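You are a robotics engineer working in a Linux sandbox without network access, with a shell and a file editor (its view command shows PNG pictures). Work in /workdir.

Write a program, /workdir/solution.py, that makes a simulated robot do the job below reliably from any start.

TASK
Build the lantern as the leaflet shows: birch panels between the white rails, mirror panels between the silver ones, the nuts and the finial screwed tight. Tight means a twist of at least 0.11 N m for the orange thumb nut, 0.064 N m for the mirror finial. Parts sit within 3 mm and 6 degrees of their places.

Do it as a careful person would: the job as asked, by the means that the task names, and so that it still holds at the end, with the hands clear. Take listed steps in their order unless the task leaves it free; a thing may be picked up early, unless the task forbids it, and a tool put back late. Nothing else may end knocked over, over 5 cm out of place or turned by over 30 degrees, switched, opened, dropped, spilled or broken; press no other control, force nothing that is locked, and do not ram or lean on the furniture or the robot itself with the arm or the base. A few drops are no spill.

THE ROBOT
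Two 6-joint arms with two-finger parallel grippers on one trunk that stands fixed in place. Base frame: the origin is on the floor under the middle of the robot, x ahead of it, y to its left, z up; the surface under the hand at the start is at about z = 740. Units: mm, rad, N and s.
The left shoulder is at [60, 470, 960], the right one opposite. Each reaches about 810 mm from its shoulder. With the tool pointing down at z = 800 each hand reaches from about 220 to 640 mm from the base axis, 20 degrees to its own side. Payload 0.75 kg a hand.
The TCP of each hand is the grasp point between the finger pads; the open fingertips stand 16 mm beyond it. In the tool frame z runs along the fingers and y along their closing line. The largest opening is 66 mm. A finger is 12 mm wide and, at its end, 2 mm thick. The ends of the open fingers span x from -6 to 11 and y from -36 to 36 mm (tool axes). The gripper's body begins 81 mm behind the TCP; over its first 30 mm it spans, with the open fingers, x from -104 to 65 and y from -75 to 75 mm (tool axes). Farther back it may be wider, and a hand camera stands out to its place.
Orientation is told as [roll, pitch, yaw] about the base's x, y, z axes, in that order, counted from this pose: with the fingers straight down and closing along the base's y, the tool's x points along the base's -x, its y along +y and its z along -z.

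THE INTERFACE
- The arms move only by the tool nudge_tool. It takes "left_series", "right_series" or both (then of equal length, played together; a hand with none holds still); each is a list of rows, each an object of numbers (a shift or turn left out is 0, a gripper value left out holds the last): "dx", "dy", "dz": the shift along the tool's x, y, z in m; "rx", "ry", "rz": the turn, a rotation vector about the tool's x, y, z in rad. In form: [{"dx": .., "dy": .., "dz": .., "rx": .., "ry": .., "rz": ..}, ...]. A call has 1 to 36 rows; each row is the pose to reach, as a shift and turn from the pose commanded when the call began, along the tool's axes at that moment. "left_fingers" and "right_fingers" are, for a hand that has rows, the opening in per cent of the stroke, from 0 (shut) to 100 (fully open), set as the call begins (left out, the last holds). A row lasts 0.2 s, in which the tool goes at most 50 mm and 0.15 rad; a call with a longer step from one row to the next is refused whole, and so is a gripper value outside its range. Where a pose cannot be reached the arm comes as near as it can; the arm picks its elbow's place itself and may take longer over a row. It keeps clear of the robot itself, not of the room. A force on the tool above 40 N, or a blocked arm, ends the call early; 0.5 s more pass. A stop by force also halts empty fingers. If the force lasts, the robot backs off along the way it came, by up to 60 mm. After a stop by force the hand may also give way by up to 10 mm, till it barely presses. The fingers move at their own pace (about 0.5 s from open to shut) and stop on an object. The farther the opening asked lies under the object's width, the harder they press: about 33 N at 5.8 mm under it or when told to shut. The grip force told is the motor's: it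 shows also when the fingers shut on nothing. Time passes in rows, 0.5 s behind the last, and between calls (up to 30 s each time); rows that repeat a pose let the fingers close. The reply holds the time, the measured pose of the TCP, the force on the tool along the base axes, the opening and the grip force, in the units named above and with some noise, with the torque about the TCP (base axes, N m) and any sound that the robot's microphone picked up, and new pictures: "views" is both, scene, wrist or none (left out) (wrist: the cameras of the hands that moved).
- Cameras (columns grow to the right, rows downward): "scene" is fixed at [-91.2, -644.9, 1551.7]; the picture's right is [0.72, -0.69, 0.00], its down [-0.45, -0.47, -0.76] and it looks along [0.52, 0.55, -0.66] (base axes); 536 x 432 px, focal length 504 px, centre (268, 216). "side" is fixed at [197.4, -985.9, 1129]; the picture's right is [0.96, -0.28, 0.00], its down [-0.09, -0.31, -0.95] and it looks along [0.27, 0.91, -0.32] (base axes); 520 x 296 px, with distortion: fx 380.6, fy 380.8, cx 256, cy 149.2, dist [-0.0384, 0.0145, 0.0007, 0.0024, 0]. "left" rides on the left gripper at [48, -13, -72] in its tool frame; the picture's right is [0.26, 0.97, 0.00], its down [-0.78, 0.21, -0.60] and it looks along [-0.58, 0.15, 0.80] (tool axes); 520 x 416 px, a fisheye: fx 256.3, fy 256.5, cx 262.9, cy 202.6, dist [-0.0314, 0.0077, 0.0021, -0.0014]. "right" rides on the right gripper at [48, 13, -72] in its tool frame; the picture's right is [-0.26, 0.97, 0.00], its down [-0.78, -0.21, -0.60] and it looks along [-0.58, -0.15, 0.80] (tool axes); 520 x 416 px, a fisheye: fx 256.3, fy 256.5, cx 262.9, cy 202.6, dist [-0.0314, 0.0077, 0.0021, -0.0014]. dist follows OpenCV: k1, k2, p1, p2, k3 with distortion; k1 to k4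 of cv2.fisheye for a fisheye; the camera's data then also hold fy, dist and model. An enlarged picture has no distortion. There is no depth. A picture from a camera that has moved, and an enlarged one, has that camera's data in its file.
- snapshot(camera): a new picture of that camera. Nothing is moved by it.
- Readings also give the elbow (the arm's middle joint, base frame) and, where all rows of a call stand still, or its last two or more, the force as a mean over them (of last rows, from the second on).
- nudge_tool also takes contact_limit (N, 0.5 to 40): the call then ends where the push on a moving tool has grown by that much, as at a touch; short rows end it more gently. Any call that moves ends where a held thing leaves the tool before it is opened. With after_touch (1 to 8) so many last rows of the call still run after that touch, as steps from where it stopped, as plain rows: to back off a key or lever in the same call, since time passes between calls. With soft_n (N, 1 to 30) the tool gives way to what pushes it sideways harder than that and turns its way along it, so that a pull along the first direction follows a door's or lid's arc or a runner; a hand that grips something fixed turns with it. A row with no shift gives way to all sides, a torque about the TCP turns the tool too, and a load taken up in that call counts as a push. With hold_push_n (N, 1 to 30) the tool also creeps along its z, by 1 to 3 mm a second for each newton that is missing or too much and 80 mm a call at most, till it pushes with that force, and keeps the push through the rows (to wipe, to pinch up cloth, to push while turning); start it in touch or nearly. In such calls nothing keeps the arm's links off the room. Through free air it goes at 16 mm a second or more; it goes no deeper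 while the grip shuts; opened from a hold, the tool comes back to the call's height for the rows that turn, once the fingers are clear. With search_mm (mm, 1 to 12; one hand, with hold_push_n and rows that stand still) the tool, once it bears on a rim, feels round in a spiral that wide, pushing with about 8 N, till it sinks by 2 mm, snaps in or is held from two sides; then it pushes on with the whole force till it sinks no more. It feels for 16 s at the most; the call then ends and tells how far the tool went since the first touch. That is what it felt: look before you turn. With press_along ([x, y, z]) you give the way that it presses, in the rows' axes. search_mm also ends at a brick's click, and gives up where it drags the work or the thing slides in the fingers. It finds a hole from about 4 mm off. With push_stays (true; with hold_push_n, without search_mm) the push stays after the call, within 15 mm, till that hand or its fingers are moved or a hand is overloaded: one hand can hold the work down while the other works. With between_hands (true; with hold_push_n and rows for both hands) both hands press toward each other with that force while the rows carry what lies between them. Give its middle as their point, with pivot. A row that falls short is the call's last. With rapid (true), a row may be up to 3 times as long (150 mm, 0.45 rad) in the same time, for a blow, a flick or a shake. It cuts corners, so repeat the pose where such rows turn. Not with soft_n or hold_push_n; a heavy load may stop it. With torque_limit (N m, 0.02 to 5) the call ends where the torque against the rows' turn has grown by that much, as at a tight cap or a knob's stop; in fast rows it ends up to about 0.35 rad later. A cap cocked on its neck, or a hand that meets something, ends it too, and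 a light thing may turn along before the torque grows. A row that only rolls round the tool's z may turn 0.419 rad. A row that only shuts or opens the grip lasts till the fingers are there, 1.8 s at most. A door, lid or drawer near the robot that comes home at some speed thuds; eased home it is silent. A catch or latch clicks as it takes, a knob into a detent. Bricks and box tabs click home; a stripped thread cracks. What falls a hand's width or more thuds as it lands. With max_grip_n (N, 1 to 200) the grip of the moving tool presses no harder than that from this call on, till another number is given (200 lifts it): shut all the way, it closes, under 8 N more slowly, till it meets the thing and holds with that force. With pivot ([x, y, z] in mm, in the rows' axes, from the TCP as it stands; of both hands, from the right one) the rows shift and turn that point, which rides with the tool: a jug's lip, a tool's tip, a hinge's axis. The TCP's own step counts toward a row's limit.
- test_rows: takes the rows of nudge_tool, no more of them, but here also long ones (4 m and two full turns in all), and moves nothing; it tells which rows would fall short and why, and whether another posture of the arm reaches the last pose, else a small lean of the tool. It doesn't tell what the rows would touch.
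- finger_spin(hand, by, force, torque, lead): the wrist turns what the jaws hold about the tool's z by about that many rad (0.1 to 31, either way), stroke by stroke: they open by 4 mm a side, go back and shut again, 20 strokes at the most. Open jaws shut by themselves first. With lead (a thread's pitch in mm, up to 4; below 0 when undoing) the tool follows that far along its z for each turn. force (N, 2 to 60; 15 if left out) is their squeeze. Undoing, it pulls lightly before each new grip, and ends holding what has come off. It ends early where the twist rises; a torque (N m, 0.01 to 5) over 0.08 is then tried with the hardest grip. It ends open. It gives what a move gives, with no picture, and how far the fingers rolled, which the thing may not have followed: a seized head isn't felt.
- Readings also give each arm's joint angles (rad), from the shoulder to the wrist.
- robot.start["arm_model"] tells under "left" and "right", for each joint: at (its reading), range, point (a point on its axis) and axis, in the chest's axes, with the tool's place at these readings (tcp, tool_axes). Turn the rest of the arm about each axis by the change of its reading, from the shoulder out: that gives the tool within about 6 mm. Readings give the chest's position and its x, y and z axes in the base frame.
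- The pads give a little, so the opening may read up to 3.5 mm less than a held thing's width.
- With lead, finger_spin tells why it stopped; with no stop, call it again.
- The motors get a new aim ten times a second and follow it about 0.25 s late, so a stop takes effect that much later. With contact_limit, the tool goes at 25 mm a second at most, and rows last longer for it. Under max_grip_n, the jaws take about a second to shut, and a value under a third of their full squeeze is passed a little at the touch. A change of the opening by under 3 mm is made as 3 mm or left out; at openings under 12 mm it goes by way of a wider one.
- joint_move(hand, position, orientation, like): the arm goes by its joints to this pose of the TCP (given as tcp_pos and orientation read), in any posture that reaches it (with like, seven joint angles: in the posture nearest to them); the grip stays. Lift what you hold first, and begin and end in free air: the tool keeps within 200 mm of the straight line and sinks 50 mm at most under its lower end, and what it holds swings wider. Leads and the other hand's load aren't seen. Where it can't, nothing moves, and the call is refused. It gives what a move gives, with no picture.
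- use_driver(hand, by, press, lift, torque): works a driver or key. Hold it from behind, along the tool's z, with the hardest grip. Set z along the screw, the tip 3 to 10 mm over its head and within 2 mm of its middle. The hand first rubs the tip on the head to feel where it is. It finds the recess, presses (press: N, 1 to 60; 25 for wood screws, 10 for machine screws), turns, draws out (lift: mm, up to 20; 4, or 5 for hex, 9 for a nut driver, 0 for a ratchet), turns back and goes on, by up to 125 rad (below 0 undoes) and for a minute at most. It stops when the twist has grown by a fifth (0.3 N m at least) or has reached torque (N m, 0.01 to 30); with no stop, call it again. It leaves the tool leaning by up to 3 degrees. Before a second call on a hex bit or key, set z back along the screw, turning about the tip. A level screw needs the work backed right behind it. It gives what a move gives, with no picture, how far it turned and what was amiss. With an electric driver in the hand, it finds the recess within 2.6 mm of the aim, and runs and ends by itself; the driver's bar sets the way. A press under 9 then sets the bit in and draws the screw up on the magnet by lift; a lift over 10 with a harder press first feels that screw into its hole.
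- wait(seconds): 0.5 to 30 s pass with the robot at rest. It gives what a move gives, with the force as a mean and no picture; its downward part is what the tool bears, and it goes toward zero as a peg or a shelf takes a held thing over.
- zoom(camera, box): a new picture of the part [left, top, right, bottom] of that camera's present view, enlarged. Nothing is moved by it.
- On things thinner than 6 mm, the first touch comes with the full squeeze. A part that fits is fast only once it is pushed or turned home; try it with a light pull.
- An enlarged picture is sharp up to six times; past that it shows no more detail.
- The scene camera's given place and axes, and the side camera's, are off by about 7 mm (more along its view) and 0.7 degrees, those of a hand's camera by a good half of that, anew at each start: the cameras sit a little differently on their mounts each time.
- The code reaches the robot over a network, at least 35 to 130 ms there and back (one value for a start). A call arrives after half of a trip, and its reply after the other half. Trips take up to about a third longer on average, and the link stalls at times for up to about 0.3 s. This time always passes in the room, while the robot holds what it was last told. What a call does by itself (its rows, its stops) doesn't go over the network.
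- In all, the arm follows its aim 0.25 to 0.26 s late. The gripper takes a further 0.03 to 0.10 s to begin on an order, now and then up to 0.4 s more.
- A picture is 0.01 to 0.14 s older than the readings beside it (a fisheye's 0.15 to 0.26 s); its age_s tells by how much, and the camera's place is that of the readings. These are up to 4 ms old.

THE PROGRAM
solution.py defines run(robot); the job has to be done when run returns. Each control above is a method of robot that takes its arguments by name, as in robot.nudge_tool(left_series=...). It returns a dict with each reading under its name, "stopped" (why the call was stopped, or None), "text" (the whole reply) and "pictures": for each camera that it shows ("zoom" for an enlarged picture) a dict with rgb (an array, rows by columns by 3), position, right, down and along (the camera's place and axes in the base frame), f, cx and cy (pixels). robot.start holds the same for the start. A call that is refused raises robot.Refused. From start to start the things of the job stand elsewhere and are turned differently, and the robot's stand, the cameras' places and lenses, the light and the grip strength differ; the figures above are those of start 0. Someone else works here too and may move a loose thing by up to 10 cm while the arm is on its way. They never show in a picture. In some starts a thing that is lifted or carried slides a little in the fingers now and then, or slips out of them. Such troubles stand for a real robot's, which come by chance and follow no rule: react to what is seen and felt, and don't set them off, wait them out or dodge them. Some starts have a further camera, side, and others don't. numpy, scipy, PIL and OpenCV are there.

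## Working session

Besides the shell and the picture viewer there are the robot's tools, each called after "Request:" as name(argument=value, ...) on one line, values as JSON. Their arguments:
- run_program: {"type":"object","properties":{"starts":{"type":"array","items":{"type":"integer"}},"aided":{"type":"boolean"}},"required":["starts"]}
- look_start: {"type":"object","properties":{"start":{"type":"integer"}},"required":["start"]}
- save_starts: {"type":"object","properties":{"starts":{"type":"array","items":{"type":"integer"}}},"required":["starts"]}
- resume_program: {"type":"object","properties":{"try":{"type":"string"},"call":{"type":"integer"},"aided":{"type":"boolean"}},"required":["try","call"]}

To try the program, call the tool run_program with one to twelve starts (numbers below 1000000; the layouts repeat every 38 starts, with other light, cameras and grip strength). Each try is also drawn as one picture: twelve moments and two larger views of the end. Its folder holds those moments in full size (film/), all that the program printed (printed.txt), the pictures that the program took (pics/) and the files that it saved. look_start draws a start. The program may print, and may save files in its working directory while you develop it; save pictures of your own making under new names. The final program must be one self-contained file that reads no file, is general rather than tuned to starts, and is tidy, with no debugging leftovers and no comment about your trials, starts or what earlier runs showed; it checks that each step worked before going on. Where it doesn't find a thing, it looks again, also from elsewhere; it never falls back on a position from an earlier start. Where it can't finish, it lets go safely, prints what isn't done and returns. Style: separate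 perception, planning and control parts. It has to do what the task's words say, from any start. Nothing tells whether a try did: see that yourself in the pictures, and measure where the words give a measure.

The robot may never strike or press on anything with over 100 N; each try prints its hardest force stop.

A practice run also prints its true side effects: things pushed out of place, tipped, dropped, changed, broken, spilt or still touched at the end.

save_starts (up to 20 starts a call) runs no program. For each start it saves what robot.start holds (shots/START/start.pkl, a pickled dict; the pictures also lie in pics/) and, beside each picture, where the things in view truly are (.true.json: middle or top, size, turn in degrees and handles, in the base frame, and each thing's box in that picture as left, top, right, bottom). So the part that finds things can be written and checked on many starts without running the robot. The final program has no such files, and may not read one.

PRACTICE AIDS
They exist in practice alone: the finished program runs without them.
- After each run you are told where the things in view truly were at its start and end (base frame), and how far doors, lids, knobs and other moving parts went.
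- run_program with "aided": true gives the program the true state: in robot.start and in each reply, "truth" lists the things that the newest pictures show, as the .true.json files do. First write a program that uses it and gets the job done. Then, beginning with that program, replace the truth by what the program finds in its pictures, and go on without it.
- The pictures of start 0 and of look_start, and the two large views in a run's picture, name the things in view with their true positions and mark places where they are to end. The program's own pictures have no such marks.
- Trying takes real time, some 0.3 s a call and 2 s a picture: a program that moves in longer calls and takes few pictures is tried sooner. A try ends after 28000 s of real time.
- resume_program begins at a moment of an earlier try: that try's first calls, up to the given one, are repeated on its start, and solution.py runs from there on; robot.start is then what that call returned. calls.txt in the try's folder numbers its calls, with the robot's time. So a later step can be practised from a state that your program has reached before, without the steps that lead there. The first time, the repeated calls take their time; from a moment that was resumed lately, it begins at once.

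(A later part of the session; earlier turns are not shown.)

```bash
cd /workdir && cat src/a_geometry.py src/b_robot.py src/d_kit.py
```

```text
"""Builds the lantern with two soft arms and their hand cameras.

The file has five parts: geometry, models (of the robot and of the kit),
perception, planning and control; the job itself is at the end.
Units are mm, rad, N and s. A pose is a 4 x 4 matrix; a twist is a shift and a
rotation vector in a pose's own axes.
"""
import copy
import itertools
from collections import namedtuple

import cv2
import numpy as np
from scipy.ndimage import gaussian_filter1d, maximum_filter
from scipy.spatial import ConvexHull

DEG = np.pi / 180


# ======================================================================
# Geometry
# ======================================================================

def shift(x=0., y=0., z=0.):
    return np.array([[1., 0, 0, x], [0, 1, 0, y], [0, 0, 1, z], [0, 0, 0, 1]])


def turn_x(angle):
    c, s = np.cos(angle), np.sin(angle)
    return np.array([[1., 0, 0, 0], [0, c, -s, 0], [0, s, c, 0], [0, 0, 0, 1]])


def turn_y(angle):
    c, s = np.cos(angle), np.sin(angle)
    return np.array([[c, 0, s, 0], [0, 1., 0, 0], [-s, 0, c, 0], [0, 0, 0, 1]])


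def turn_z(angle):
    c, s = np.cos(angle), np.sin(angle)
    return np.array([[c, -s, 0, 0], [s, c, 0, 0], [0, 0, 1., 0], [0, 0, 0, 1]])


def from_twist(twist):
    pose = shift(*twist[:3])
    pose[:3, :3] = cv2.Rodrigues(np.array(twist[3:], float))[0]
    return pose


def to_twist(pose):
    """The shift and the rotation vector of a pose, exact also for tiny turns."""
    r = pose[:3, :3]
    sine = np.array([r[2, 1] - r[1, 2], r[0, 2] - r[2, 0], r[1, 0] - r[0, 1]]) / 2
    size, cosine = np.linalg.norm(sine), (np.trace(r) - 1) / 2
    if cosine < -0.999:
        return np.r_[pose[:3, 3], cv2.Rodrigues(r.copy())[0].ravel()]
    return np.r_[pose[:3, 3], sine * np.arctan2(size, cosine) / max(size, 1e-12)]


def inverse(pose):
    result = np.eye(4)
    result[:3, :3] = pose[:3, :3].T
    result[:3, 3] = -pose[:3, :3].T @ pose[:3, 3]
    return result


def adjoint(pose):
    """Carries a twist from a pose's own axes to those that the pose is given in."""
    result = np.zeros((6, 6))
    result[:3, :3] = result[3:, 3:] = pose[:3, :3]
    result[:3, 3:] = np.cross(pose[:3, 3], pose[:3, :3].T).T
    return result


def carry(pose, cov):
    """Carries the covariance of a twist as `adjoint` carries the twist."""
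    a = adjoint(pose)
    return a @ cov @ a.T


def spread(shifts, turns):
    """The covariance of a twist from its deviations in mm and in degrees."""
    return np.diag(np.r_[np.ones(3) * shifts, np.ones(3) * turns * DEG] ** 2)


def apply(pose, points):
    return np.asarray(points, float) @ pose[:3, :3].T + pose[:3, 3]


def blend(start, end, share):
    return start @ from_twist(to_twist(inverse(start) @ end) * share)


def gap(a, b):
    """How far two poses are apart: distance and angle."""
    twist = to_twist(inverse(a) @ b)
    return np.linalg.norm(twist[:3]), np.linalg.norm(twist[3:])


def heading(vector):
    return np.arctan2(vector[1], vector[0])


def corners(count, radius, z, start=0.):
    angles = start + np.arange(count) * 2 * np.pi / count
    return np.c_[radius * np.cos(angles), radius * np.sin(angles), np.full(count, float(z))]


def prism(count, radius, low, high, start=0.):
    return np.vstack([corners(count, radius, low, start), corners(count, radius, high, start)])


def box(xs, ys, zs):
    return np.array(list(itertools.product(xs, ys, zs)), float)


def surface(hull, step=5.):
    """Points spread over a convex body's surface."""
    points = []
    for a, b, c in hull[ConvexHull(hull).simplices]:
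        count = int(max(np.linalg.norm([a - b, b - c, c - a], axis=1)) / step * 2) + 1
        u, v = np.mgrid[:count + 1, :count + 1].reshape(2, -1, 1) / count
        points.append((a + u * (b - a) + v * (c - a))[(u + v).ravel() < 1.001])
    points = np.vstack([hull, *points])
    return points[np.unique(np.floor(points / step), axis=0, return_index=True)[1]]


class Solids:
    """A set of convex bodies, each given by its corners and kept as its planes."""

    def __init__(self, planes, points):
        self.planes, self.points = planes, points

    @classmethod
    def of(cls, hulls):
        return cls.join([cls(np.unique(ConvexHull(h).equations.round(4), axis=0)[None], h) for h in hulls])

    @classmethod
    def join(cls, sets):
        slots = np.arange(max(s.planes.shape[1] for s in sets))
        return cls(np.concatenate([s.planes[:, slots % s.planes.shape[1]] for s in sets]),
                   np.vstack([s.points for s in sets]))

    def at(self, pose):
        return Solids(self.planes @ inverse(pose), apply(pose, self.points))

    def grown(self, margin):
        return Solids(self.planes - [0, 0, 0, margin], self.points)

    def distance(self, points):
        """A lower bound of each point's distance from the nearest body."""
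        heights = self.planes.reshape(-1, 4) @ np.c_[points, np.ones(len(points))].T
        return heights.reshape(*self.planes.shape[:2], -1).max(1).min(0)

    def hide(self, eye, points):
        """Which of the points lie behind a body, seen from the eye."""
        start = (self.planes @ np.r_[eye, 1.]).astype(np.float32)[..., None]
        rate = (self.planes[..., :3] @ (points - eye).T).astype(np.float32)
        cross = -start / np.where(np.abs(rate) < 1e-6, 1e-6, rate)
        enter = np.where(rate <= -1e-6, cross, 0).max(1)
        leave = np.where(rate > -1e-6, cross, 1).min(1)
        return ((enter < np.minimum(leave, 1)) & (enter > 0)).any(0)


# ======================================================================
# Models: the robot
# ======================================================================

SIDES = ("left", "right")
SIGN = {"left": -1., "right": 1.}
SHOULDER = {side: np.array([60., -470 * SIGN[side], 960]) for side in SIDES}
ELBOW_OFFSET, LINK, HAND = 59.55, 300., 199.8
JOINT_LOW = np.array([-2.9, -1.7, 0.5, -2.9, 0.25, -2.9])
JOINT_HIGH = np.array([2.9, 1.17, 2.8, 2.9, 2.1, 2.9])
LEVERS = np.array([650., 650, 500, 230, 230, 110])
TOOL_DOWN = np.diag([-1., 1., -1., 1.])
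STROKE = 66.
FINGERTIP = 18.5
PAD = np.array([3., 0., 14.])


def lean(azimuth, tilt, roll=0.):
    """The tool's orientation with the fingers tilted from straight down toward an azimuth."""
    return turn_z(azimuth) @ turn_y(-tilt) @ TOOL_DOWN @ turn_z(roll)


def chain(side, q):
    """The joints' axes, a point on each, and the pose of the tool."""
    sign = SIGN[side]
    steps = (turn_z(sign * q[0]), turn_y(q[1]), shift(ELBOW_OFFSET, 0, LINK) @ turn_y(q[2]),
             shift(z=LINK) @ turn_z(sign * q[3]), turn_y(q[4]), turn_z(sign * q[5]))
    pose, axes, points = shift(*SHOULDER[side]), [], []
    for step, column in zip(steps, (2, 1, 1, 2, 1, 2)):
        pose = pose @ step
        axes.append(pose[:3, column] * (sign if column == 2 else 1))
        points.append(pose[:3, 3])
    return np.array(axes), np.array(points), pose @ shift(z=HAND)


def forward(side, q):
    return chain(side, q)[2]


def jacobian(side, q):
    """The tool's twist, in its own axes, for a turn of each joint."""
    axes, points, tool = chain(side, q)
    return np.r_[(np.cross(axes, tool[:3, 3] - points) @ tool[:3, :3]).T, (axes @ tool[:3, :3]).T]


def backward(side, tool):
    """The joint angles for a pose of the tool, elbow up; None out of reach."""
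    wrist = tool[:3, 3] - HAND * tool[:3, 2] - SHOULDER[side]
    upper, kink = np.hypot(ELBOW_OFFSET, LINK), np.arctan2(ELBOW_OFFSET, LINK)
    cosine = (wrist @ wrist - upper ** 2 - LINK ** 2) / (2 * upper * LINK)
    if abs(cosine) > 1:
        return None
    bend, waist = np.arccos(cosine), heading(wrist)
    shoulder = (np.arctan2(np.hypot(*wrist[:2]), wrist[2]) - kink
                - np.arctan2(LINK * np.sin(bend), upper + LINK * cosine))
    rest = (turn_z(waist) @ turn_y(shoulder + bend + kink)).T @ tool
    sign = SIGN[side]
    return np.array([sign * waist, shoulder, bend + kink, sign * heading(rest[:2, 2]),
                     np.arccos(np.clip(rest[2, 2], -1, 1)), sign * np.arctan2(rest[2, 1], -rest[2, 0])])


def weight_torques(side, q):
    """The torque (N m) that the arm's own weight puts on each joint."""
    axes, points, tool = chain(side, q)
    elbow, wrist = points[2], points[3]
    masses = np.array([0, 0.8, 0.35, 0.4, 0.15, 0.55])
    centres = np.array([points[0], (points[0] + elbow) / 2, elbow + (wrist - elbow) / 3,
                        elbow + (wrist - elbow) * 5 / 6, apply(tool, [0, 0, -147]), apply(tool, [-10, 0, -95])])
    beyond = np.cumsum(masses[::-1])[::-1, None]
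    moments = np.cumsum((masses[:, None] * centres)[::-1], axis=0)[::-1] - beyond * points
    return 9.81e-3 * (moments[:, 0] * axes[:, 1] - moments[:, 1] * axes[:, 0])


def camera_mount(side):
    """Where a hand's camera is meant to sit in the tool's axes."""
    sign = SIGN[side]
    mount = shift(48.5, 13 * sign, -72)
    mount[:3, :3] = [[-.2549 * sign, -.776, -.5771], [.967, -.2038 * sign, -.153 * sign], [0, -.597, .8022]]
    u, _, v = np.linalg.svd(mount[:3, :3])
    mount[:3, :3] = u @ v
    return mount


FINGER_HULLS = [np.vstack([box((-2, 8), (0, 2), (FINGERTIP,)), box((-23.5, 20.5), (5.5, 28), (-43,))]),
                np.vstack([box((-24, 20), (2, 28), (-81, -41)), box((30,), (2, 28), (-64, -52))])]
PALM_HULLS = {side: [box((-35, 30), (-75, 75), (-110, -81)),
                     box((30, 66), (13 * SIGN[side] - 13, 13 * SIGN[side] + 13), (-102, -76)),
                     box((-112, -30), (-25, 25), (-147, -98)),
                     box((-35, 35), (-45, 45), (-235, -110))] for side in SIDES}
FINGER = Solids.of(FINGER_HULLS)
PALM = {side: Solids.of(PALM_HULLS[side]) for side in SIDES}
FINGER_SKIN = np.vstack([surface(hull, 10.) for hull in FINGER_HULLS])
PALM_SKIN = {side: np.vstack([surface(hull, 14.) for hull in PALM_HULLS[side]]) for side in SIDES}


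def fingers(opening):
    one = FINGER.at(shift(y=opening / 2))
    return Solids.join([one, one.at(np.diag([1., -1, 1, 1]))])


def hand_solids(side, opening):
    return Solids.join([fingers(opening), PALM[side]])


def hand_skin(side, opening):
    one = FINGER_SKIN + [0, opening / 2, 0]
    return np.vstack([one, one * [1, -1, 1], PALM_SKIN[side]])


# ======================================================================
# Models: the kit
#
# A part's axes have their origin in the middle of its underside. The base's
# are the world's: side k faces k * 60 degrees, and rod k stands 30 degrees
# further on. The even rods are the long, threaded ones.
# ======================================================================

SCALE = 1.008
PLATE_RADIUS, PLATE_TOP = 83. * SCALE, 14.
RAILS = np.array([(49.59, 53.37), (58.52, 62.32)]) * SCALE
SLOT = RAILS.mean()
RAIL_HALF, RAIL_TOP = 20.97 * SCALE, 14 + 11.5 * SCALE
RING, RING_TOP = np.array([21.98, 25.9]) * SCALE, 14 + 8.73 * SCALE
ROD_CIRCLE, ROD_RADIUS = 64.61 * SCALE, 3.
ROD_TOPS = (14 + 111.2 * SCALE, 14 + 50.46 * SCALE) * 3
RODS = corners(6, ROD_CIRCLE, 0., 30 * DEG)


class Model:
    """A thing's shape: convex bodies, lasting edges, and upright cylinders whose outlines show."""

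    def __init__(self, hulls, edges, cylinders=()):
        self.solids = Solids.of(hulls) if hulls else None
        self.skin = np.vstack([surface(h) for h in hulls]) if hulls else None
        self.lasting, self.cylinders = np.vstack(edges), cylinders

    def edges(self, eye):
        return np.vstack([self.lasting] + [flanks(eye, **cylinder) for cylinder in self.cylinders])


def rail_hulls(side):
    return [apply(turn_z(side * 60 * DEG), box(rail, (-RAIL_HALF, RAIL_HALF), (PLATE_TOP, RAIL_TOP)))
            for rail in RAILS]


def rod_outline(rod, low=PLATE_TOP + 12, high=None):
    return dict(radius=ROD_RADIUS, low=low, high=high or ROD_TOPS[rod] - 2, centre=RODS[rod, :2], step=6.)


def base_model(rods):
    hulls = [prism(6, PLATE_RADIUS, 0, PLATE_TOP, 30 * DEG), prism(12, RING[1], PLATE_TOP, RING_TOP)]
    edges = [circle(-RING[0], RING_TOP, 1, 36), circle(RING[1], RING_TOP, 1, 36),
             polygon(corners(6, PLATE_RADIUS, PLATE_TOP, 30 * DEG), step=6.)]
    for side in range(6):
        hulls += rail_hulls(side)
        for near, far in RAILS:
            top = np.array([(near, -RAIL_HALF), (far, -RAIL_HALF), (far, RAIL_HALF), (near, RAIL_HALF)])
            edges.append(moved(polygon(np.c_[top, [RAIL_TOP] * 4], 1, 5.), turn_z(side * 60 * DEG)))
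        if rods:
            hulls.append(prism(6, ROD_RADIUS, PLATE_TOP, ROD_TOPS[side]) + RODS[side])
    return Model(hulls, edges, [rod_outline(rod) for rod in range(6) if rods])


BASE, BARE_BASE = base_model(rods=True), base_model(rods=False)

Grasp = namedtuple("Grasp", "tool width cost")


class Kind(Model):
    """A kind of part: its shape, the turns about its axis that leave it alike, and how to hold it.

    Its first edges, and the others at their height, are the outline by which it is searched for.
    """

    def __init__(self, name, shape, folds, grasps):
        super().__init__(*shape)
        self.name, self.folds = name, folds
        self.grasps = sorted(grasps, key=lambda grasp: grasp.cost)
        self.height, self.radius = self.skin[:, 2].max(), np.hypot(*self.skin[:, :2].T).max()
        self.outline = self.lasting[self.lasting[:, 2] == self.lasting[0, 2]]

    @property
    def turns(self):
        count = self.folds or 24
        return [turn_z(2 * np.pi * k / count) for k in range(count)]


def grasps_at(point, width, azimuths=(0,), tilts=range(0, 71, 10), floor=1.5, cost=0.):
    """Grasps with the pads at a point, or as much higher as keeps the fingertips over a floor."""
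    for azimuth, tilt, roll in itertools.product(azimuths, tilts, (0, 180)):
        tool = shift(*point) @ lean(azimuth * DEG, tilt * DEG, roll * DEG) @ shift(*-PAD)
        lift = max(0., floor - apply(tool, FINGER.points)[:, 2].min())
        yield Grasp(shift(z=lift) @ tool, width, cost + abs(tilt - 15) / 30 + (tilt / 55) ** 4 + roll / 150)


def rectangle(x, y, z):
    return np.array([(-x, -y, z), (x, -y, z), (x, y, z), (-x, y, z)], float)


def uprights(points, low, high, step):
    return [line((x, y, low), (x, y, high), (x, y, 0), 0, step) for x, y, _ in points]


def candle_kind():
    radius, top = 22., 52.4
    shape = ([prism(24, radius, 0, top), prism(6, 5.5, top, 74)], [circle(radius, top, 0, 36), circle(radius, 0, 0, 36)],
             [dict(radius=radius, low=2, high=top - 2)])
    return Kind("candle", shape, 0, [*grasps_at((0, 0, 36), 2 * radius), *grasps_at((0, 0, 45), 2 * radius, cost=0.5)])


def post_kind():
    radius, top = 8., 94.
    shape = ([prism(16, radius, 0, top)], [circle(radius, top, 1), circle(-3.2, top, 1, 16), circle(radius, 0)],
             [dict(radius=radius, low=2, high=top - 2)])
    return Kind("post", shape, 0, [*grasps_at((0, 0, 72), 2 * radius), *grasps_at((0, 0, 84), 2 * radius, cost=0.6)])


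def panel_kind(name):
    thick, half, top = 2.45, 22.9, 93.
    edges = [polygon(rectangle(thick, half, top), 1), polygon(rectangle(thick, half, 0))]
    edges += uprights(rectangle(thick, half, 0), 0, top, 4.)
    grasps = [grasp for way in (1, -1) for along, z, cost in ((0, 76, 0), (0, 83, 0.4), (12, 83, 0.9), (-12, 80, 1.2))
              for grasp in grasps_at((0, way * along, z), 2 * thick, (90 * way,), cost=cost)]
    return Kind(name, ([box((-thick, thick), (-half, half), (0, top))], edges), 2, grasps)


def frame_kind():
    top = 8.2
    outer, inner = corners(6, 83.2, 0, 30 * DEG), corners(6, 43.9, 0, 30 * DEG)
    hulls = [np.vstack([ring[[k - 1, k]] + [0, 0, z] for ring in (outer, inner) for z in (0, top)]) for k in range(6)]
    edges = [polygon(ring + [0, 0, z], step=5., hole=ring is inner) for ring in (outer, inner) for z in (top, 0)]
    edges += [moved(circle(-3.8, top, 0, 12), shift(*rod)) for rod in RODS[::2]]
    grasps = [grasp for side in (0, 60) for grasp in
              grasps_at(apply(turn_z(side * DEG), (55, 0, 0)), 34., (side + 90, side - 90), range(0, 51, 10), 1.2)]
    return Kind("frame", (hulls, edges), 3, grasps)


def roof_kind():
    eaves, ridge = corners(6, 52.1, 8.5, 30 * DEG), corners(6, 13.9, 28.6, 30 * DEG)
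    knob, knob_top = 11.8, 39.8
    hulls = [np.vstack([eaves, eaves - [0, 0, 3], ridge]), prism(6, 43., 0, 5.5, 30 * DEG),
             prism(16, knob, 28.6, knob_top), prism(6, 3., knob_top, 48.5)]
    edges = [polygon(eaves, step=5.), circle(knob, knob_top)]
    edges += [line(low, high, np.cross((0, 0, 1), low), 0, 5.) for low, high in zip(eaves, ridge)]
    return Kind("roof", (hulls, edges, [dict(radius=knob, low=30, high=39)]), 6,
                grasps_at((0, 0, 0), 2 * knob, (0, 15, 30, 45), floor=30.))


def nut_kind():
    radius, top = 10.75, 14.5
    shape = ([np.vstack([prism(24, radius, 0, top), corners(12, 4.5, 20.5)])],
             [circle(radius, top, 0, 36), circle(radius, 0, 0, 36)], [dict(radius=radius, low=1, high=top - 1, step=2.)])
    return Kind("nut", shape, 0, grasps_at((0, 0, 0), 21., floor=2.))


def finial_kind():
    half, top = 12.2, 23.
    edges = [polygon(rectangle(half, half, top)), polygon(rectangle(10.8, 10.8, top - 0.01), 1, hole=True),
             polygon(rectangle(12, 12, 0))] + uprights(rectangle(12, 12, 0), 0, top, 3.)
    return Kind("finial", ([box((-half, half), (-half, half), (0, top))], edges), 4, grasps_at((0, 0, 9), 24., floor=3.))


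CANDLE, POST, FRAME, ROOF, NUT, FINIAL = (make() for make in
                                          (candle_kind, post_kind, frame_kind, roof_kind, nut_kind, finial_kind))
BIRCH, MIRROR = panel_kind("birch panel"), panel_kind("mirror panel")
PANELS = (BIRCH, MIRROR)
HOLDER = Model([box((-11, 11), (-24, 24), (0, 13))], [polygon(rectangle(11, 24, 13))])
KIT = {CANDLE: 1, POST: 6, BIRCH: 3, MIRROR: 3, FRAME: 1, NUT: 3, ROOF: 1, FINIAL: 1}

POST_TOP = PLATE_TOP + 94.3
FRAME_TOP = POST_TOP + 8.2
ROOF_FOOT = FRAME_TOP - 5.5
KNOB_TOP, STUD_TOP = ROOF_FOOT + 39.8, ROOF_FOOT + 48.5

# Where a part belongs: its pose there, the turns that do as well, the height of its underside when
# it first meets what takes it, and the way out as steps aside (along the part's x) and up.
Seat = namedtuple("Seat", "kind pose turns mouth way")


def seat(kind, pose, mouth, turns=None, way=None):
    return Seat(kind, pose, turns or kind.turns, mouth, way or [(0, mouth - pose[2, 3] + 22)])


def panel_seat(kind, side):
    """A panel comes down beside the two posts and then goes in between them."""
    over = RAIL_TOP - PLATE_TOP + 6
    return seat(kind, turn_z(side * 60 * DEG) @ shift(SLOT, 0, PLATE_TOP), RAIL_TOP,
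                way=[(0, over), (12, over), (12, POST_TOP - PLATE_TOP + 15)])


def leaflet(white_sides):
    """The leaflet's steps in their order, each a list of seats."""
    return [[seat(CANDLE, shift(z=PLATE_TOP), RING_TOP, way=[(0, ROD_TOPS[1] - PLATE_TOP + 15)])],
            [seat(POST, shift(*RODS[rod, :2], PLATE_TOP), ROD_TOPS[rod]) for rod in range(6)],
            [panel_seat(BIRCH, side) for side in range(6) if side in white_sides],
            [panel_seat(MIRROR, side) for side in range(6) if side not in white_sides],
            [seat(FRAME, shift(z=POST_TOP), ROD_TOPS[0])],
            [seat(NUT, shift(*RODS[rod, :2], FRAME_TOP), ROD_TOPS[rod]) for rod in (0, 2, 4)],
            [seat(ROOF, shift(z=ROOF_FOOT), FRAME_TOP, way=[(0, 45)])],
            [seat(FINIAL, shift(z=KNOB_TOP), STUD_TOP, NUT.turns)]]
```

```bash
cd /workdir && cat src/c_edges.py src/e_vision.py src/f_calibration.py
```

```text
# ======================================================================
# Models: edges
#
# An edge point is a row of place (3), tangent (3), outward direction (3) and
# shade: 1 where the thing is brighter than what lies outside, -1 where it is
# darker, 0 where it may be either.
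# ======================================================================

def line(start, end, outward, shade=0, step=3.):
    start, end = np.array(start, float), np.array(end, float)
    length = np.linalg.norm(end - start)
    count = max(2, int(round(length / step)))
    places = start + np.outer((np.arange(count) + 0.7) / (count + 0.4), end - start)
    return np.c_[places, np.tile(np.r_[(end - start) / length, outward, shade], (count, 1))]


def circle(radius, z, shade=0, count=24):
    """The rim of a disc or, with a negative radius, of a hole."""
    out = corners(count, 1., 0., np.pi / count)
    return np.c_[out * abs(radius) + [0, 0, z], -out[:, 1], out[:, 0], out[:, 2],
                 out * np.sign(radius), np.full(count, shade)]


def polygon(points, shade=0, step=3., hole=False):
    """The rim of a level face whose corners go anticlockwise."""
    return np.vstack([line(a, b, np.cross(b - a, [0, 0, -1 if hole else 1]) / np.linalg.norm(b - a), shade, step)
                      for a, b in zip(points, np.roll(points, -1, axis=0))])


def flanks(eye, radius, low, high, shade=0, centre=(0., 0.), step=3.):
    """The two outlines of an upright cylinder as an eye sees them."""
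    away = np.array(centre) - eye[:2]
    half = np.arccos(min(radius / np.linalg.norm(away), 0.99))
    outs = [np.array([np.cos(a), np.sin(a)]) for a in (heading(-away) + half, heading(-away) - half)]
    return np.vstack([line((*(centre + radius * o), low), (*(centre + radius * o), high), (*o, 0), shade, step)
                      for o in outs])


def moved(edges, pose):
    turn = pose[:3, :3].T
    return np.c_[apply(pose, edges[:, :3]), edges[:, 3:6] @ turn, edges[:, 6:9] @ turn, edges[:, 9]]


def finger_edges(opening):
    """The outline of both fingers' ends as the hand's own camera sees it."""
    upper, lower = np.array([7.8, 0.68, FINGERTIP]), np.array([-1.58, 0., FINGERTIP - 2.33])
    one = np.vstack([line(upper, upper + (6.95, 16.16, -36), (0, 1, .3), -1, 2.),
                     line(lower, lower + (-12.96, 3.56, -36), (-1, -1, 0), -1, 2.),
                     line(upper, lower, (0, -1, .5), -1, 2.)])
    one = moved(one, shift(y=opening / 2))
    return np.vstack([one, moved(one, np.diag([1., -1, 1, 1]))])


# ======================================================================
# Perception: pictures, and fitting a model's edges to them
# ======================================================================

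class View:
    """A picture with its camera's pose, that pose's covariance and what may hide things in it."""

    FISHEYE_EDGE = 1.03

    def __init__(self, picture, pose=None, cov=None, blockers=None):
        self.rgb = cv2.GaussianBlur(picture["rgb"].astype(np.float32), (0, 0), 0.7)
        self.focal = np.array([picture["f"], picture.get("fy", picture["f"])])
        self.centre = np.array([picture["cx"], picture["cy"]]) - 0.5
        self.bend = picture["dist"] if picture.get("model") == "fisheye" else None
        self.pose, self.cov, self.blockers = pose, cov, blockers

    @property
    def eye(self):
        return self.pose[:3, 3]

    def among(self, *solids):
        """The same view with more that may hide things."""
        view = copy.copy(self)
        view.blockers = Solids.join([self.blockers, *solids])
        return view

    def pixels(self, local):
        """Where points given in the camera's axes lie in the picture."""
        if self.bend is None:
            return local[..., :2] / np.maximum(local[..., 2:], 1e-3) * self.focal + self.centre
        radius = np.maximum(np.hypot(local[..., 0], local[..., 1]), 1e-9)
        angle = np.arctan2(radius, local[..., 2])
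        bent = angle * np.polyval([*self.bend[3::-1], 1.], angle ** 2)
        return local[..., :2] * (bent / radius)[..., None] * self.focal + self.centre

    def covers(self, pixels, margin=4):
        size = np.array(self.rgb.shape[1::-1])
        inside = ((pixels > margin) & (pixels < size - 1 - margin)).all(-1)
        if self.bend is not None:
            inside &= np.linalg.norm((pixels - self.centre) / self.focal, axis=-1) < self.FISHEYE_EDGE
        return inside

    def sample(self, pixels):
        pixels = np.clip(pixels, -9, 9999).astype(np.float32)
        return cv2.remap(self.rgb, pixels[..., 0], pixels[..., 1], cv2.INTER_LINEAR,
                         borderMode=cv2.BORDER_REPLICATE)

    def sees(self, points):
        seen = self.covers(self.pixels(apply(inverse(self.pose), points)))
        if self.blockers is not None and seen.any():
            seen[seen] = ~self.blockers.hide(self.eye, points[seen])
        return seen

    def colours(self, points):
        """The colours at those of the points that are in sight."""
        points = points[self.sees(points)]
        if not len(points):
            return np.zeros((0, 3))
        return self.sample(self.pixels(apply(inverse(self.pose), points))[None])[0]


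class Trace:
    """How strong an edge there is along the normal of each of a model's edge points."""

    STEP = 0.5

    def __init__(self, view, pose, edges, cov, least=2.):
        to_camera = inverse(view.pose) @ pose
        local, turn = apply(to_camera, edges[:, :3]), to_camera[:3, :3]
        self.pixels = view.pixels(local)
        rates = np.stack([view.pixels(local + 0.01 * axis) - self.pixels for axis in turn.T], 2) / 0.01
        along = np.einsum("nij,nj->ni", rates, edges[:, 3:6])
        along /= np.linalg.norm(along, axis=1, keepdims=True) + 1e-9
        normal = along[:, ::-1] * [1, -1]
        normal *= np.where(np.einsum("ni,nij,nj->n", normal, rates, edges[:, 6:9]) < 0, -1, 1)[:, None]
        slope = np.einsum("ni,nij->nj", normal, rates)
        self.normal = normal
        self.jacobian = np.c_[slope, np.cross(edges[:, :3], slope)]
        self.scale = np.median(np.linalg.norm(slope, axis=1))
        deviation = np.sqrt(np.einsum("ni,ij,nj->n", self.jacobian, cov, self.jacobian))
        self.reach = float(np.clip(3 * np.percentile(deviation, 90), least, 60))
        steps = np.arange(-np.ceil(self.reach) - 1.5, np.ceil(self.reach) + 1.6, self.STEP)
        spots = self.pixels[:, None] + steps[:, None] * normal[:, None]
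        colours = sum(view.sample(spots + aside * along[:, None]) for aside in (-1.5, 0, 1.5)) / 3
        drop, shade = colours[:, :-2] - colours[:, 2:], edges[:, 9:]
        contrast = np.where(shade == 0, np.sqrt((drop ** 2).mean(2)), drop @ np.float32([.5, .3, .2]) * shade)
        brightness = colours[:, 1:-1].mean(2)
        self.strength = np.maximum(contrast, 0) * np.sqrt(150 / (brightness + 30))
        self.offsets = steps[1:-1]

    def appeal(self, blur):
        """Between 0 and 1 for each point and offset: is there an edge about here?"""
        score = self.strength ** 2 / (self.strength ** 2 + 7. ** 2)
        width = max(1, int(blur / self.STEP))
        score = gaussian_filter1d(maximum_filter(score, (1, width)), blur / self.STEP / 2, axis=1)
        return score - score.mean(1, keepdims=True)

    def nearest(self):
        """The offset and the weight of the most likely edge for each point."""
        left, middle, right = self.strength[:, :-2], self.strength[:, 1:-1], self.strength[:, 2:]
        peaks = (middle >= left) & (middle > right) & (middle > 2.5)
        offsets = self.offsets[1:-1]
        score = np.where(peaks, np.sqrt(middle) * np.exp(-0.5 * (offsets / (0.7 * self.reach)) ** 2), 0)
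        best = np.arange(len(score)), score.argmax(1)
        curve = np.minimum(left[best] - 2 * middle[best] + right[best], -1e-6)
        offset = offsets[best[1]] + np.clip(0.5 * (left[best] - right[best]) / curve, -1, 1) * self.STEP
        return offset, np.where(score[best] > 0, np.minimum(middle[best] / 12, 1), 0)


Fit = namedtuple("Fit", "pose cov information match count")


def visible_edges(model, pose, view):
    eye = apply(inverse(pose), view.eye)
    edges = model.edges(eye)
    if model.solids is not None:
        edges = edges[~model.solids.grown(-0.4).hide(eye, edges[:, :3])]
    return edges[view.sees(apply(pose, edges[:, :3]))]


def best_twist(traces, cov):
    """The twist under which the edges are best met, by a sampling search that narrows down."""
    random = np.random.default_rng(0)
    prior = np.linalg.inv(cov)
    mean, scatter = np.zeros(6), cov * 1.5
    for share in (5, 7, 10, 14, 20):
        twists = mean + random.standard_normal((500, 6)) @ np.linalg.cholesky(scatter).T
        twists[0] = mean
        score = -0.5 * np.einsum("ni,ij,nj->n", twists, prior, twists)
        for trace in traces:
            appeal = trace.appeal(max(1.5, trace.reach / share))
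            columns = np.rint((trace.jacobian @ twists.T - trace.offsets[0]) / trace.STEP).astype(int)
            columns = np.clip(columns, 0, appeal.shape[1] - 1)
            score += 0.4 * np.take_along_axis(appeal, columns, 1).sum(0)
        best = twists[np.argsort(-score)[:25]]
        mean, scatter = best[:8].mean(0), np.cov(best.T) * 1.3 + scatter * 0.08
    return mean


def fit(model, guess, cov, views):
    """The pose near a guess at which a model's edges lie best on the views' edges.

    Each view's camera may be off by its own covariance. The result also tells the share of
    the edge points in sight that met an edge, and how many there were.
    """
    prior = np.linalg.inv(cov)
    shown = [(view, visible_edges(model, guess, view)) for view in views]
    shown = [(view, edges) for view, edges in shown if len(edges) >= 6]
    if not shown:
        return Fit(guess, cov, np.zeros((6, 6)), 0., 0)
    doubts = [carry(inverse(guess) @ view.pose, view.cov) + spread(1e-3, 1e-4) for view, _ in shown]
    traces = [Trace(view, guess, edges, cov + doubt, 4.) for (view, edges), doubt in zip(shown, doubts)]
    pose = guess @ from_twist(best_twist(traces, cov))
    widest = max(trace.reach for trace in traces)
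    own = [np.zeros(6) for _ in shown]
    for round_, reach in enumerate((np.clip(widest / 5, 3.5, 8), 3.5, 2.5, 2.)):
        if round_ in (0, 2):
            sights = [visible_edges(model, pose, view) for view, _ in shown]
        found = []
        for index, (view, _) in enumerate(shown):
            if len(sights[index]):
                trace = Trace(view, pose @ from_twist(own[index]), sights[index], np.zeros((6, 6)), reach)
                offset, weight = trace.nearest()
                found.append((index, trace, offset + trace.jacobian @ own[index], weight))
        step, away = np.zeros(6), to_twist(inverse(guess) @ pose)
        for tolerance in (reach / 2, reach / 3, reach / 4):
            information, pull, couplings = np.zeros((6, 6)), np.zeros(6), []
            for index, trace, offset, weight in found:
                noise = max(tolerance, 0.5, 0.12 * trace.scale)
                rest = offset - trace.jacobian @ (step + own[index])
                weighted = trace.jacobian.T * (0.3 * weight / noise ** 2 / (1 + (rest / noise) ** 2 / 2) ** 2)
                hessian, gradient = weighted @ trace.jacobian, weighted @ offset
                gain = np.linalg.inv(hessian + np.linalg.inv(doubts[index]))
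                information += hessian - hessian @ gain @ hessian
                pull += gradient - hessian @ gain @ gradient
                couplings.append((index, gain @ gradient, gain @ hessian))
            step = np.linalg.solve(information + prior, pull - prior @ away)
            for index, alone, shared in couplings:
                own[index] = alone - shared @ step
        pose = pose @ from_twist(step)
    met = [(weight > 0.25) & (np.abs(offset - trace.jacobian @ (step + own[index])) < max(0.9, 0.25 * trace.scale))
           for index, trace, offset, weight in found]
    met = np.concatenate(met) if met else np.zeros(1)
    information = (information + information.T) / 2
    return Fit(pose, np.linalg.inv(information + prior), information, met.mean(), len(met))


# ======================================================================
# Perception: where the hands and their cameras truly are
# ======================================================================

class Calibration:
    """Links the joints' readings to the world, whose axes are those of the lantern's base.

    For each arm it holds the readings' offsets, how far the links sag under their weight and
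    how the camera sits; and it holds where the base stands. All follow by least squares from
    pictures of the base and of the fingers.
    """

    SAG = np.array([0., -0.8e-3, 0., 0., 0., 0.])
    ARM_DOUBT = np.r_[[0.06] * 6, 1e-5, 1e-3, 1.5e-3, 4e-3, 4e-3, 1e-5, [5.] * 3, [0.5 * DEG] * 3]
    BASE_DOUBT = np.array([60., 60., 4., 10 * DEG])
    JOINT_NOISE = 0.8e-3

    def __init__(self, base):
        arm = np.r_[np.zeros(6), self.SAG, np.zeros(6)]
        self.start = np.r_[arm, arm, base[:3, 3], heading(base[:2, 0])]
        self.prior = np.diag(np.r_[self.ARM_DOUBT, self.ARM_DOUBT, self.BASE_DOUBT] ** -2.)
        self.base_sights, self.finger_sights = [], []
        self._adopt(self.start.copy(), np.linalg.inv(self.prior))

    def _adopt(self, values, cov):
        self.values, self.cov = values, cov
        self.root = inverse(shift(*values[36:39]) @ turn_z(values[39]))
        self.mount = {side: camera_mount(side) @ from_twist(values[self._slots(side)][12:]) for side in SIDES}

    @staticmethod
    def _slots(side):
        return slice(0, 18) if side == "left" else slice(18, 36)

    def _error(self, side, q):
        values = self.values[self._slots(side)]
        return values[:6] + values[6:12] * weight_torques(side, q)

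    def tool(self, side, q):
        return self.root @ forward(side, q + self._error(side, q))

    def camera(self, side, q):
        return self.tool(side, q) @ self.mount[side]

    def shoulder(self, side):
        return apply(self.root, SHOULDER[side])

    def readings(self, side, tool):
        """The joints' readings with which the tool truly is at a pose; None if there are none."""
        true = backward(side, inverse(self.root) @ tool)
        if true is None:
            return None
        return true - self._error(side, true - self.values[self._slots(side)][:6])

    def _linearised(self, side, q):
        """The camera's pose, how its twist follows the values, and the noise of that twist."""
        camera = self.camera(side, q)
        joints = adjoint(inverse(self.mount[side])) @ jacobian(side, q + self._error(side, q))
        slopes = np.zeros((6, len(self.values)))
        slopes[:, self._slots(side)] = np.c_[joints, joints * weight_torques(side, q), np.eye(6)]
        to_camera = adjoint(inverse(camera))
        slopes[:, 36:39] = -to_camera[:, :3] @ self.root[:3, :3]
        slopes[:, 39] = -to_camera[:, 5]
        return camera, slopes, joints @ joints.T * self.JOINT_NOISE ** 2 + spread(0.15, 0.03)

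    def camera_cov(self, side, q):
        _, slopes, noise = self._linearised(side, q)
        return slopes @ self.cov @ slopes.T + noise

    def saw_base(self, side, q, camera, information):
        """Takes in a camera's pose in the world, with the information of its twist."""
        self.base_sights.append((side, q, camera, information))
        self.solve()

    def saw_fingers(self, side, mount, information):
        self.finger_sights.append((side, mount, information))
        self.solve()

    def solve(self):
        for _ in range(6):
            hessian, gradient = self.prior.copy(), self.prior @ (self.start - self.values)
            terms = []
            for side, q, seen, information in self.base_sights:
                camera, slopes, noise = self._linearised(side, q)
                terms.append((to_twist(inverse(camera) @ seen), slopes, information, noise))
            for side, seen, information in self.finger_sights:
                slopes = np.zeros((6, len(self.values)))
                slopes[:, self._slots(side)][:, 12:] = np.eye(6)
                terms.append((to_twist(inverse(self.mount[side]) @ seen), slopes, information, spread(0.1, 0.1)))
            for miss, slopes, information, noise in terms:
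                weight = np.linalg.solve(np.eye(6) + information @ noise, information)
                unexplained = np.linalg.solve(np.eye(6) + weight @ slopes @ self.cov @ slopes.T, weight)
                weight = weight / (1 + miss @ unexplained @ miss / 30)
                hessian += slopes.T @ weight @ slopes
                gradient += slopes.T @ weight @ miss
            step = np.linalg.solve(hessian, gradient)
            self._adopt(self.values + step, np.linalg.inv(hessian))
            if step @ hessian @ step < 4:
                break
```

```bash
cd /workdir && cat src/g_finding.py src/h_world.py
```

```text
# ======================================================================
# Perception: finding things
# ======================================================================

def overhead(view, height, xs, ys):
    """A view redrawn as a map of a level plane, x along the rows, and where that map is valid."""
    size = len(ys), len(xs)
    xs, ys = (cv2.resize(axis[None], (len(axis) // 4, 1))[0] for axis in (xs, ys))
    points = np.stack(np.broadcast_arrays(xs[:, None], ys[None, :], float(height)), -1)
    pixels = view.pixels(apply(inverse(view.pose), points))
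    seen = view.sees(points.reshape(-1, 3)).reshape(points.shape[:2])
    return view.sample(cv2.resize(pixels, size)), cv2.resize(cv2.erode(seen.astype(np.uint8), None), size) > 0


def base_candidates(view, level):
    """Poses at which the base's bright rails and ring seem to lie, the likeliest first."""
    step = 1.5
    grid = np.arange(-300, 300, step)
    xs, ys = grid + view.eye[0], grid + view.eye[1]
    colours, valid = overhead(view, level + RAIL_TOP, xs, ys)
    ridges = cv2.morphologyEx(colours.min(2), cv2.MORPH_TOPHAT, np.ones((7, 7), np.uint8)) * valid
    ridges = cv2.GaussianBlur(np.sqrt(ridges), (0, 0), 1.)
    mean, square = (cv2.blur(image, (97, 97))[48:-48, 48:-48] for image in (ridges, ridges ** 2))
    contrast = np.sqrt(np.maximum(square - mean ** 2, 0) + 1)
    x, y = np.mgrid[-48:49, -48:49] * step
    found = []
    for scale, yaw in itertools.product((0.88, 0.94, 1., 1.06, 1.12), np.arange(-30, 30, 6) * DEG):
        radius, angle = np.hypot(x, y) / scale, (np.arctan2(y, x) - yaw + 30 * DEG) % (60 * DEG) - 30 * DEG
        out, along = radius * np.cos(angle), np.abs(radius * np.sin(angle))
        shape = (radius > RING[0]) & (radius < RING[1])
        for near, far in RAILS:
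            shape |= (out > near) & (out < far) & (along < RAIL_HALF)
        shape = cv2.GaussianBlur(shape.astype(np.float32), (0, 0), 1.)
        scores = cv2.matchTemplate(ridges, shape / shape.std(), cv2.TM_CCOEFF) / contrast
        row, column = np.unravel_index(scores.argmax(), scores.shape)
        middle = np.array([xs[row + 48], ys[column + 48], level + RAIL_TOP])
        found.append((scores.max(), shift(*view.eye + (middle - view.eye) / scale - [0, 0, RAIL_TOP]) @ turn_z(yaw)))
    return [pose for _, pose in sorted(found, key=lambda entry: -entry[0])[:4]]


def find_base(view, level):
    """The base's pose in a view whose camera pose is only roughly known; None if it isn't seen."""
    fits = [fit(BARE_BASE, pose, spread((2, 2, 8), (5, 5, 3)), [view]) for pose in base_candidates(view, level)]
    best = max(fits, key=lambda result: result.match * result.count)
    best = fit(BARE_BASE, best.pose, spread((1, 1, 4), 2), [view])
    return best.pose if best.match > 0.5 and best.count > 150 else None


def long_rods_swapped(views):
    """Whether the long rods stand where the model has the short ones."""
    evidence = np.zeros(2)
    for view, rod in itertools.product(views, range(6)):
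        edges = flanks(view.eye, **rod_outline(rod, ROD_TOPS[1] + 6, ROD_TOPS[0] - 2))
        edges = edges[view.sees(edges[:, :3])]
        if len(edges):
            appeal = Trace(view, np.eye(4), edges, np.zeros((6, 6)), 8.).appeal(2.)
            evidence[rod % 2] += appeal[:, appeal.shape[1] // 2].sum()
    return evidence[1] > evidence[0]


def white_sides(views):
    """The three sides with white rails: their flanks are light, the silver ones mirror the dark plate."""
    shades = [[], []]
    for view, side in itertools.product(views, range(6)):
        eye = apply(turn_z(-side * 60 * DEG), view.eye)
        face, out = (RAILS[1, 1], 1) if eye[0] > SLOT else (RAILS[0, 0], -1)
        if abs(eye[0] - face) > 0.3 * eye[2]:
            spots = box([face + 0.5 * out], np.linspace(-15, 15, 7), [(PLATE_TOP + RAIL_TOP) / 2])
            shades[side % 2] += list(view.colours(apply(turn_z(side * 60 * DEG), spots)).mean(1))
    return list(range(int(np.median(shades[1]) > np.median(shades[0])), 6, 2))


def find_mount(side, pictures):
    """How a hand's camera sits, from the open fingers' outline in several of its pictures."""
    still = dict(pictures[0], rgb=np.mean([picture["rgb"] for picture in pictures], axis=0))
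    view = View(still, camera_mount(side), np.zeros((6, 6)))
    outline = Model([], [finger_edges(STROKE)])
    fits = [fit(outline, shift(z=depth), spread((4, 3, 3), 0.5), [view]) for depth in (-9, -3, 3, 9)]
    best = fit(outline, max(fits, key=lambda result: result.match).pose, spread(1.5, 0.5), [view])
    if best.match < 0.6:
        return None
    mount = inverse(best.pose) @ view.pose
    return mount, adjoint(mount).T @ best.information @ adjoint(mount)


def edge_maps(views, height, xs, ys):
    """The edges at a height, as the views agree on them: maps of their direction and of twice it."""
    maps, cover = np.zeros((4, len(xs), len(ys)), np.float32), 0.3
    for view in views:
        colours, valid = overhead(view, height, xs, ys)
        along_x, along_y = (cv2.Sobel(np.sqrt(colours), cv2.CV_32F, *order) / 10 for order in ((0, 1), (1, 0)))
        steepness = (view.eye[2] - height) / np.sqrt((xs[:, None] - view.eye[0]) ** 2 + (ys - view.eye[1]) ** 2 + 1e4)
        weight = (valid * np.minimum(steepness, 1.5) ** 2).astype(np.float32)
        xx, yy, xy = (np.einsum("ijk,ijk->ij", *pair) for pair in
                      ((along_x, along_x), (along_y, along_y), (along_x, along_y)))
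        size = xx + yy + 0.25
        maps[:2] += np.array([along_x @ [1, 1, 1], along_y @ [1, 1, 1]]) * (weight / np.sqrt(3 * size))
        maps[2:] += np.array([xx - yy, 2 * xy]) * (weight / size)
        cover = cover + weight
    return maps / cover


def outline_scores(maps, outline, step):
    """How well an outline lies on the maps' edges with its origin at each spot."""
    half = int(np.abs(outline[:, :2]).max() / step) + 2
    cells = np.rint(outline[:, :2] / step).astype(int).T + half
    outward, shade = np.arctan2(outline[:, 7], outline[:, 6]), outline[:, 9]
    wanted = np.array([-shade * np.cos(outward), -shade * np.sin(outward),
                       (shade == 0) * np.cos(2 * outward), (shade == 0) * np.sin(2 * outward)])
    kernels = np.zeros((4, 2 * half + 1, 2 * half + 1), np.float32)
    np.add.at(kernels, (slice(None), *cells), wanted / len(outline))
    return sum(cv2.filter2D(plane, -1, kernel, borderType=cv2.BORDER_CONSTANT)
               for plane, kernel in zip(maps, kernels) if kernel.any())


def candidates(kind, views, region, count):
    """Poses within the bounds of some points at which a part may stand, with scores, the best first."""
    step = 1.25 if kind.radius < 40 else 2.
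    xs, ys = (np.arange(low - kind.radius, high + kind.radius, step)
              for low, high in zip(region.min(0)[:2], region.max(0)[:2]))
    maps = edge_maps(views, kind.outline[0, 2], xs, ys)
    best, best_yaw = np.full(maps.shape[1:], -1., np.float32), np.zeros(maps.shape[1:], np.float32)
    for yaw in np.arange(0, 2 * np.pi / kind.folds, 2 * step / kind.radius) if kind.folds else [0.]:
        scores = outline_scores(maps, moved(kind.outline, turn_z(yaw)), step)
        best_yaw[scores > best] = yaw
        best = np.maximum(best, scores)
    cells = zip(*np.nonzero((best == maximum_filter(best, 17)) & (best > 0.2)))
    return [(best[row, column], shift(xs[row], ys[column]) @ turn_z(best_yaw[row, column]))
            for row, column in sorted(cells, key=lambda cell: -best[cell])[:count]]


def fit_standing(kind, guess, views, doubt):
    """Fits a part that stands on the mat, within about `doubt` mm of a guess."""
    turn = doubt / kind.radius / DEG if kind.folds else 0.01
    return fit(kind, guess, spread((doubt, doubt, 0.6), (0.3, 0.3, turn)), views)


def find_parts(kind, views, region, count):
    """Likely poses of parts of a kind, each with a merit between 0 and 2."""
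    found = []
    for score, pose in candidates(kind, views, region, 3 * count + 3):
        rim = apply(pose, kind.outline[:, :3])
        near = sorted(views, key=lambda view: np.linalg.norm(view.eye - rim[0]))
        near = list(itertools.islice((view for view in near if view.sees(rim).mean() > 0.7), 3))
        result = fit_standing(kind, pose, near, 1.5)
        if result.match > 0.42:
            found.append((score + result.match, result.pose))
    return found


def whiteness(panel, views):
    """The share of a panel's faces that looks white: much of a birch panel's, little of a mirror's."""
    shares = []
    for view in views:
        eye = apply(inverse(panel), view.eye)
        spots = box([2.5 * np.sign(eye[0])], np.linspace(-18, 18, 7), np.linspace(30, 85, 8))
        colours = view.colours(apply(panel, spots))
        if abs(eye[0]) > 0.12 * np.linalg.norm(eye) and len(colours) > 20:
            shares.append(((colours.min(1) > 0.8 * colours.max(1)) & (colours.min(1) > 70)).mean())
    return np.median(shares) if shares else 0.3


# ======================================================================
# Planning: what stands where, and free ways through it
# ======================================================================

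class Trouble(Exception):
    """A step didn't work."""


class Thing:
    def __init__(self, kind, pose, placed=False):
        self.kind, self.pose, self.placed = kind, pose, placed

    @property
    def skin(self):
        return apply(self.pose, self.kind.skin)

    @property
    def solids(self):
        return self.kind.solids.at(self.pose)


Load = namedtuple("Load", "thing in_hand")
Hand = namedtuple("Hand", "side q opening load")


class World:
    """The things on the table, and how much room they and the other arm leave a hand."""

    LEAFLET_FOOT, LEAFLET_LEAN = 205., 0.3
    ARM_RADIUS = 40.
    CLUTTER, OVER_ALL = 14., 140.
    MAT_NEAR = -160.

    def __init__(self, calibration):
        self.calibration = calibration
        self.things = [Thing(BASE, np.eye(4), placed=True)]

    def from_robot(self, ahead, aside, up):
        """A point given from the middle of the base along the robot's axes."""
        return self.calibration.root[:3, :3] @ (ahead, aside, up)

    def loose(self, kind):
        return [thing for thing in self.things if thing.kind is kind and not thing.placed]

    def solids(self, without=()):
        return Solids.join([thing.solids for thing in self.things if thing not in without])

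    def arm_points(self, hand):
        """Points on a hand and what it holds, and points along the middle of its arm."""
        tool = self.calibration.tool(hand.side, hand.q)
        joints = apply(self.calibration.root, chain(hand.side, hand.q)[1])
        skin = [apply(tool, hand_skin(hand.side, hand.opening))]
        if hand.load:
            skin.append(apply(tool @ hand.load.in_hand, hand.load.thing.kind.skin))
        return np.vstack(skin), np.vstack([np.linspace(joints[1], joints[2], 8), np.linspace(joints[2], joints[3], 10)])

    def room(self, side, others=(), without=()):
        return Room(self, side, others, without)


class Room:
    """Tells for one hand how far it, and what it holds, would be from everything else."""

    FAR = 30.
    PALM_MARGIN, OTHER_ARM_MARGIN = 5., 20.

    def __init__(self, world, side, others, without):
        self.world, self.side, self.calibration = world, side, world.calibration
        self.points = np.vstack([thing.skin for thing in world.things if thing not in without])
        self.others = [world.arm_points(hand) for hand in others]
        self.ahead = self.calibration.root[:3, 0]

    def readings(self, tool):
        """The joints' readings for a pose of the tool; None unless they are well within range."""
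        q = self.calibration.readings(self.side, tool)
        return q if q is not None and (q > JOINT_LOW).all() and (q < JOINT_HIGH).all() else None

    def _distance(self, solids, points):
        low, high = solids.points.min(0) - self.FAR, solids.points.max(0) + self.FAR
        points = points[((points > low) & (points < high)).all(1)]
        return solids.distance(points).min() if len(points) else self.FAR

    def clearance(self, tool, opening, load=None, low=False):
        """The least gap round the hand at a pose. If `low`, the fingers may come down to the mat."""
        palm, front = PALM[self.side].grown(self.PALM_MARGIN).at(tool), fingers(opening).at(tool)
        if load:
            front = Solids.join([front, load.thing.kind.solids.at(tool @ load.in_hand)])
        solids = Solids.join([palm, front])
        behind = solids.points @ self.ahead - World.LEAFLET_LEAN * solids.points[:, 2]
        gaps = [self.FAR, palm.points[:, 2].min() - World.CLUTTER, World.LEAFLET_FOOT - behind.max(),
                self._distance(solids, self.points)]
        if not low:
            gaps.append(front.points[:, 2].min() - World.CLUTTER)
        for skin, links in self.others:
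            gaps.append(solids.distance(links).min() - World.ARM_RADIUS - self.OTHER_ARM_MARGIN)
            gaps.append(self._distance(solids.grown(self.OTHER_ARM_MARGIN / 2), skin))
        return min(gaps)

    def climb(self, q, opening, load):
        """Postures straight up from one, till the hand and its load are over all or the reach ends."""
        tool = self.calibration.tool(self.side, q)
        lowest = self.world.arm_points(Hand(self.side, q, opening, load))[0][:, 2].min()
        path = [q]
        for rise in np.arange(15, World.OVER_ALL - lowest + 15, 15):
            higher = self.readings(shift(z=rise) @ tool)
            if higher is None or np.abs(higher - path[-1]).max() > 0.2:
                break
            path.append(higher)
        return path

    def route(self, start, end, opening, load=None, margin=18.):
        """A way between two postures: straight up, across in joint space, and straight down.

        The middle is lifted at the shoulder where it has to be.
        """
        def gap_at(q):
            return self.clearance(self.calibration.tool(self.side, q), opening, load)

        def free(a, b):
            size, done = np.abs(b - a) @ LEVERS, 0.
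            gap_a, gap_b = (gap_at(q) if any(q is end for end in ends) else margin + 2 for q in (a, b))
            while done < size:
                room = gap_at(a + (b - a) * done / size)
                if room < min(margin, gap_a - 2 + 0.1 * done, gap_b - 2 + 0.1 * (size - done)):
                    return False
                done += max(12., 1.3 * room)
            return True

        def exits(q):
            path = self.climb(q, opening, load)
            least = min(margin, gap_at(q)) - 2
            path = path[:1] + list(itertools.takewhile(lambda higher: gap_at(higher) > least, path[1:]))
            return [path, path[:1]] if len(path) > 1 else [path]

        ends = [start, end]
        if np.abs(end - start) @ LEVERS < 150 and free(start, end):
            return [end]
        lifts = (0., 0.12, 0.25, 0.4, 0.6)
        for up, down in itertools.product(exits(start), exits(end)):
            ends = [up[-1], down[-1]]
            for extra in sorted(itertools.product(lifts, lifts), key=sum):
                a, b = (q - [0, lift, 0, 0, 0, 0] if lift else q for q, lift in zip(ends, extra))
                if free(a, b) and free(ends[0], a) and free(b, ends[1]):
                    return up[1:] + [a, b] + down[::-1]
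        return None


def camera_aimed(side, target, distance, orientation):
    """The tool's pose at which the camera has a target well clear of the fingers."""
    ray = np.array([-0.29, -0.12 * SIGN[side], 0.95])
    return shift(*target) @ orientation @ shift(*-(camera_mount(side)[:3, 3] + distance * ray))


def bearing_from(room, target):
    """The azimuth in which a hand's shoulder has a place."""
    return heading(np.asarray(target) - room.calibration.shoulder(room.side))


def look_posture(room, target, distance, swing=0., tilt=0., roll=0.):
    """A free posture for looking at a place, as near as may be to the one wished for; or None."""
    changes = itertools.product((0, 25, -25, 50, -50), (0, 8, -8, 16, 24, 32, 40, 50), (0, 40, 90))
    for aside, lower, back in sorted(changes, key=lambda c: abs(c[0]) / 2 + abs(c[1]) + c[2] / 4):
        orientation = lean(bearing_from(room, target) + swing + aside * DEG, tilt + lower * DEG, roll)
        tool = camera_aimed(room.side, target, distance + back, orientation)
        q = room.readings(tool)
        if q is not None and room.clearance(tool, STROKE) > 20:
            return q
    return None


def watch_posture(room, points, blockers, across):
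    """A free posture whose camera has the points well in sight, looking across another line of sight."""
    target, options = points.mean(0), []
    for swing, tilt, distance in itertools.product(range(-60, 61, 20), (15, 30, 42, 52), (190, 230, 290)):
        tool = camera_aimed(room.side, target, distance, lean(bearing_from(room, target) + swing * DEG, tilt * DEG))
        q = room.readings(tool)
        if q is not None:
            options.append((watch_merit(tool @ camera_mount(room.side), points, blockers, across) - abs(swing) / 200,
                            tool, q))
    for merit, tool, q in sorted(options, key=lambda option: -option[0]):
        if room.clearance(tool, STROKE) > 18:
            return merit, q
    return None


def watch_merit(camera, points, blockers, across):
    ray = points.mean(0) - camera[:3, 3]
    distance = np.linalg.norm(ray)
    return 4 * (~blockers.hide(camera[:3, 3], points)).mean() - 1.5 * (ray @ across / distance) ** 2 - distance / 200
```

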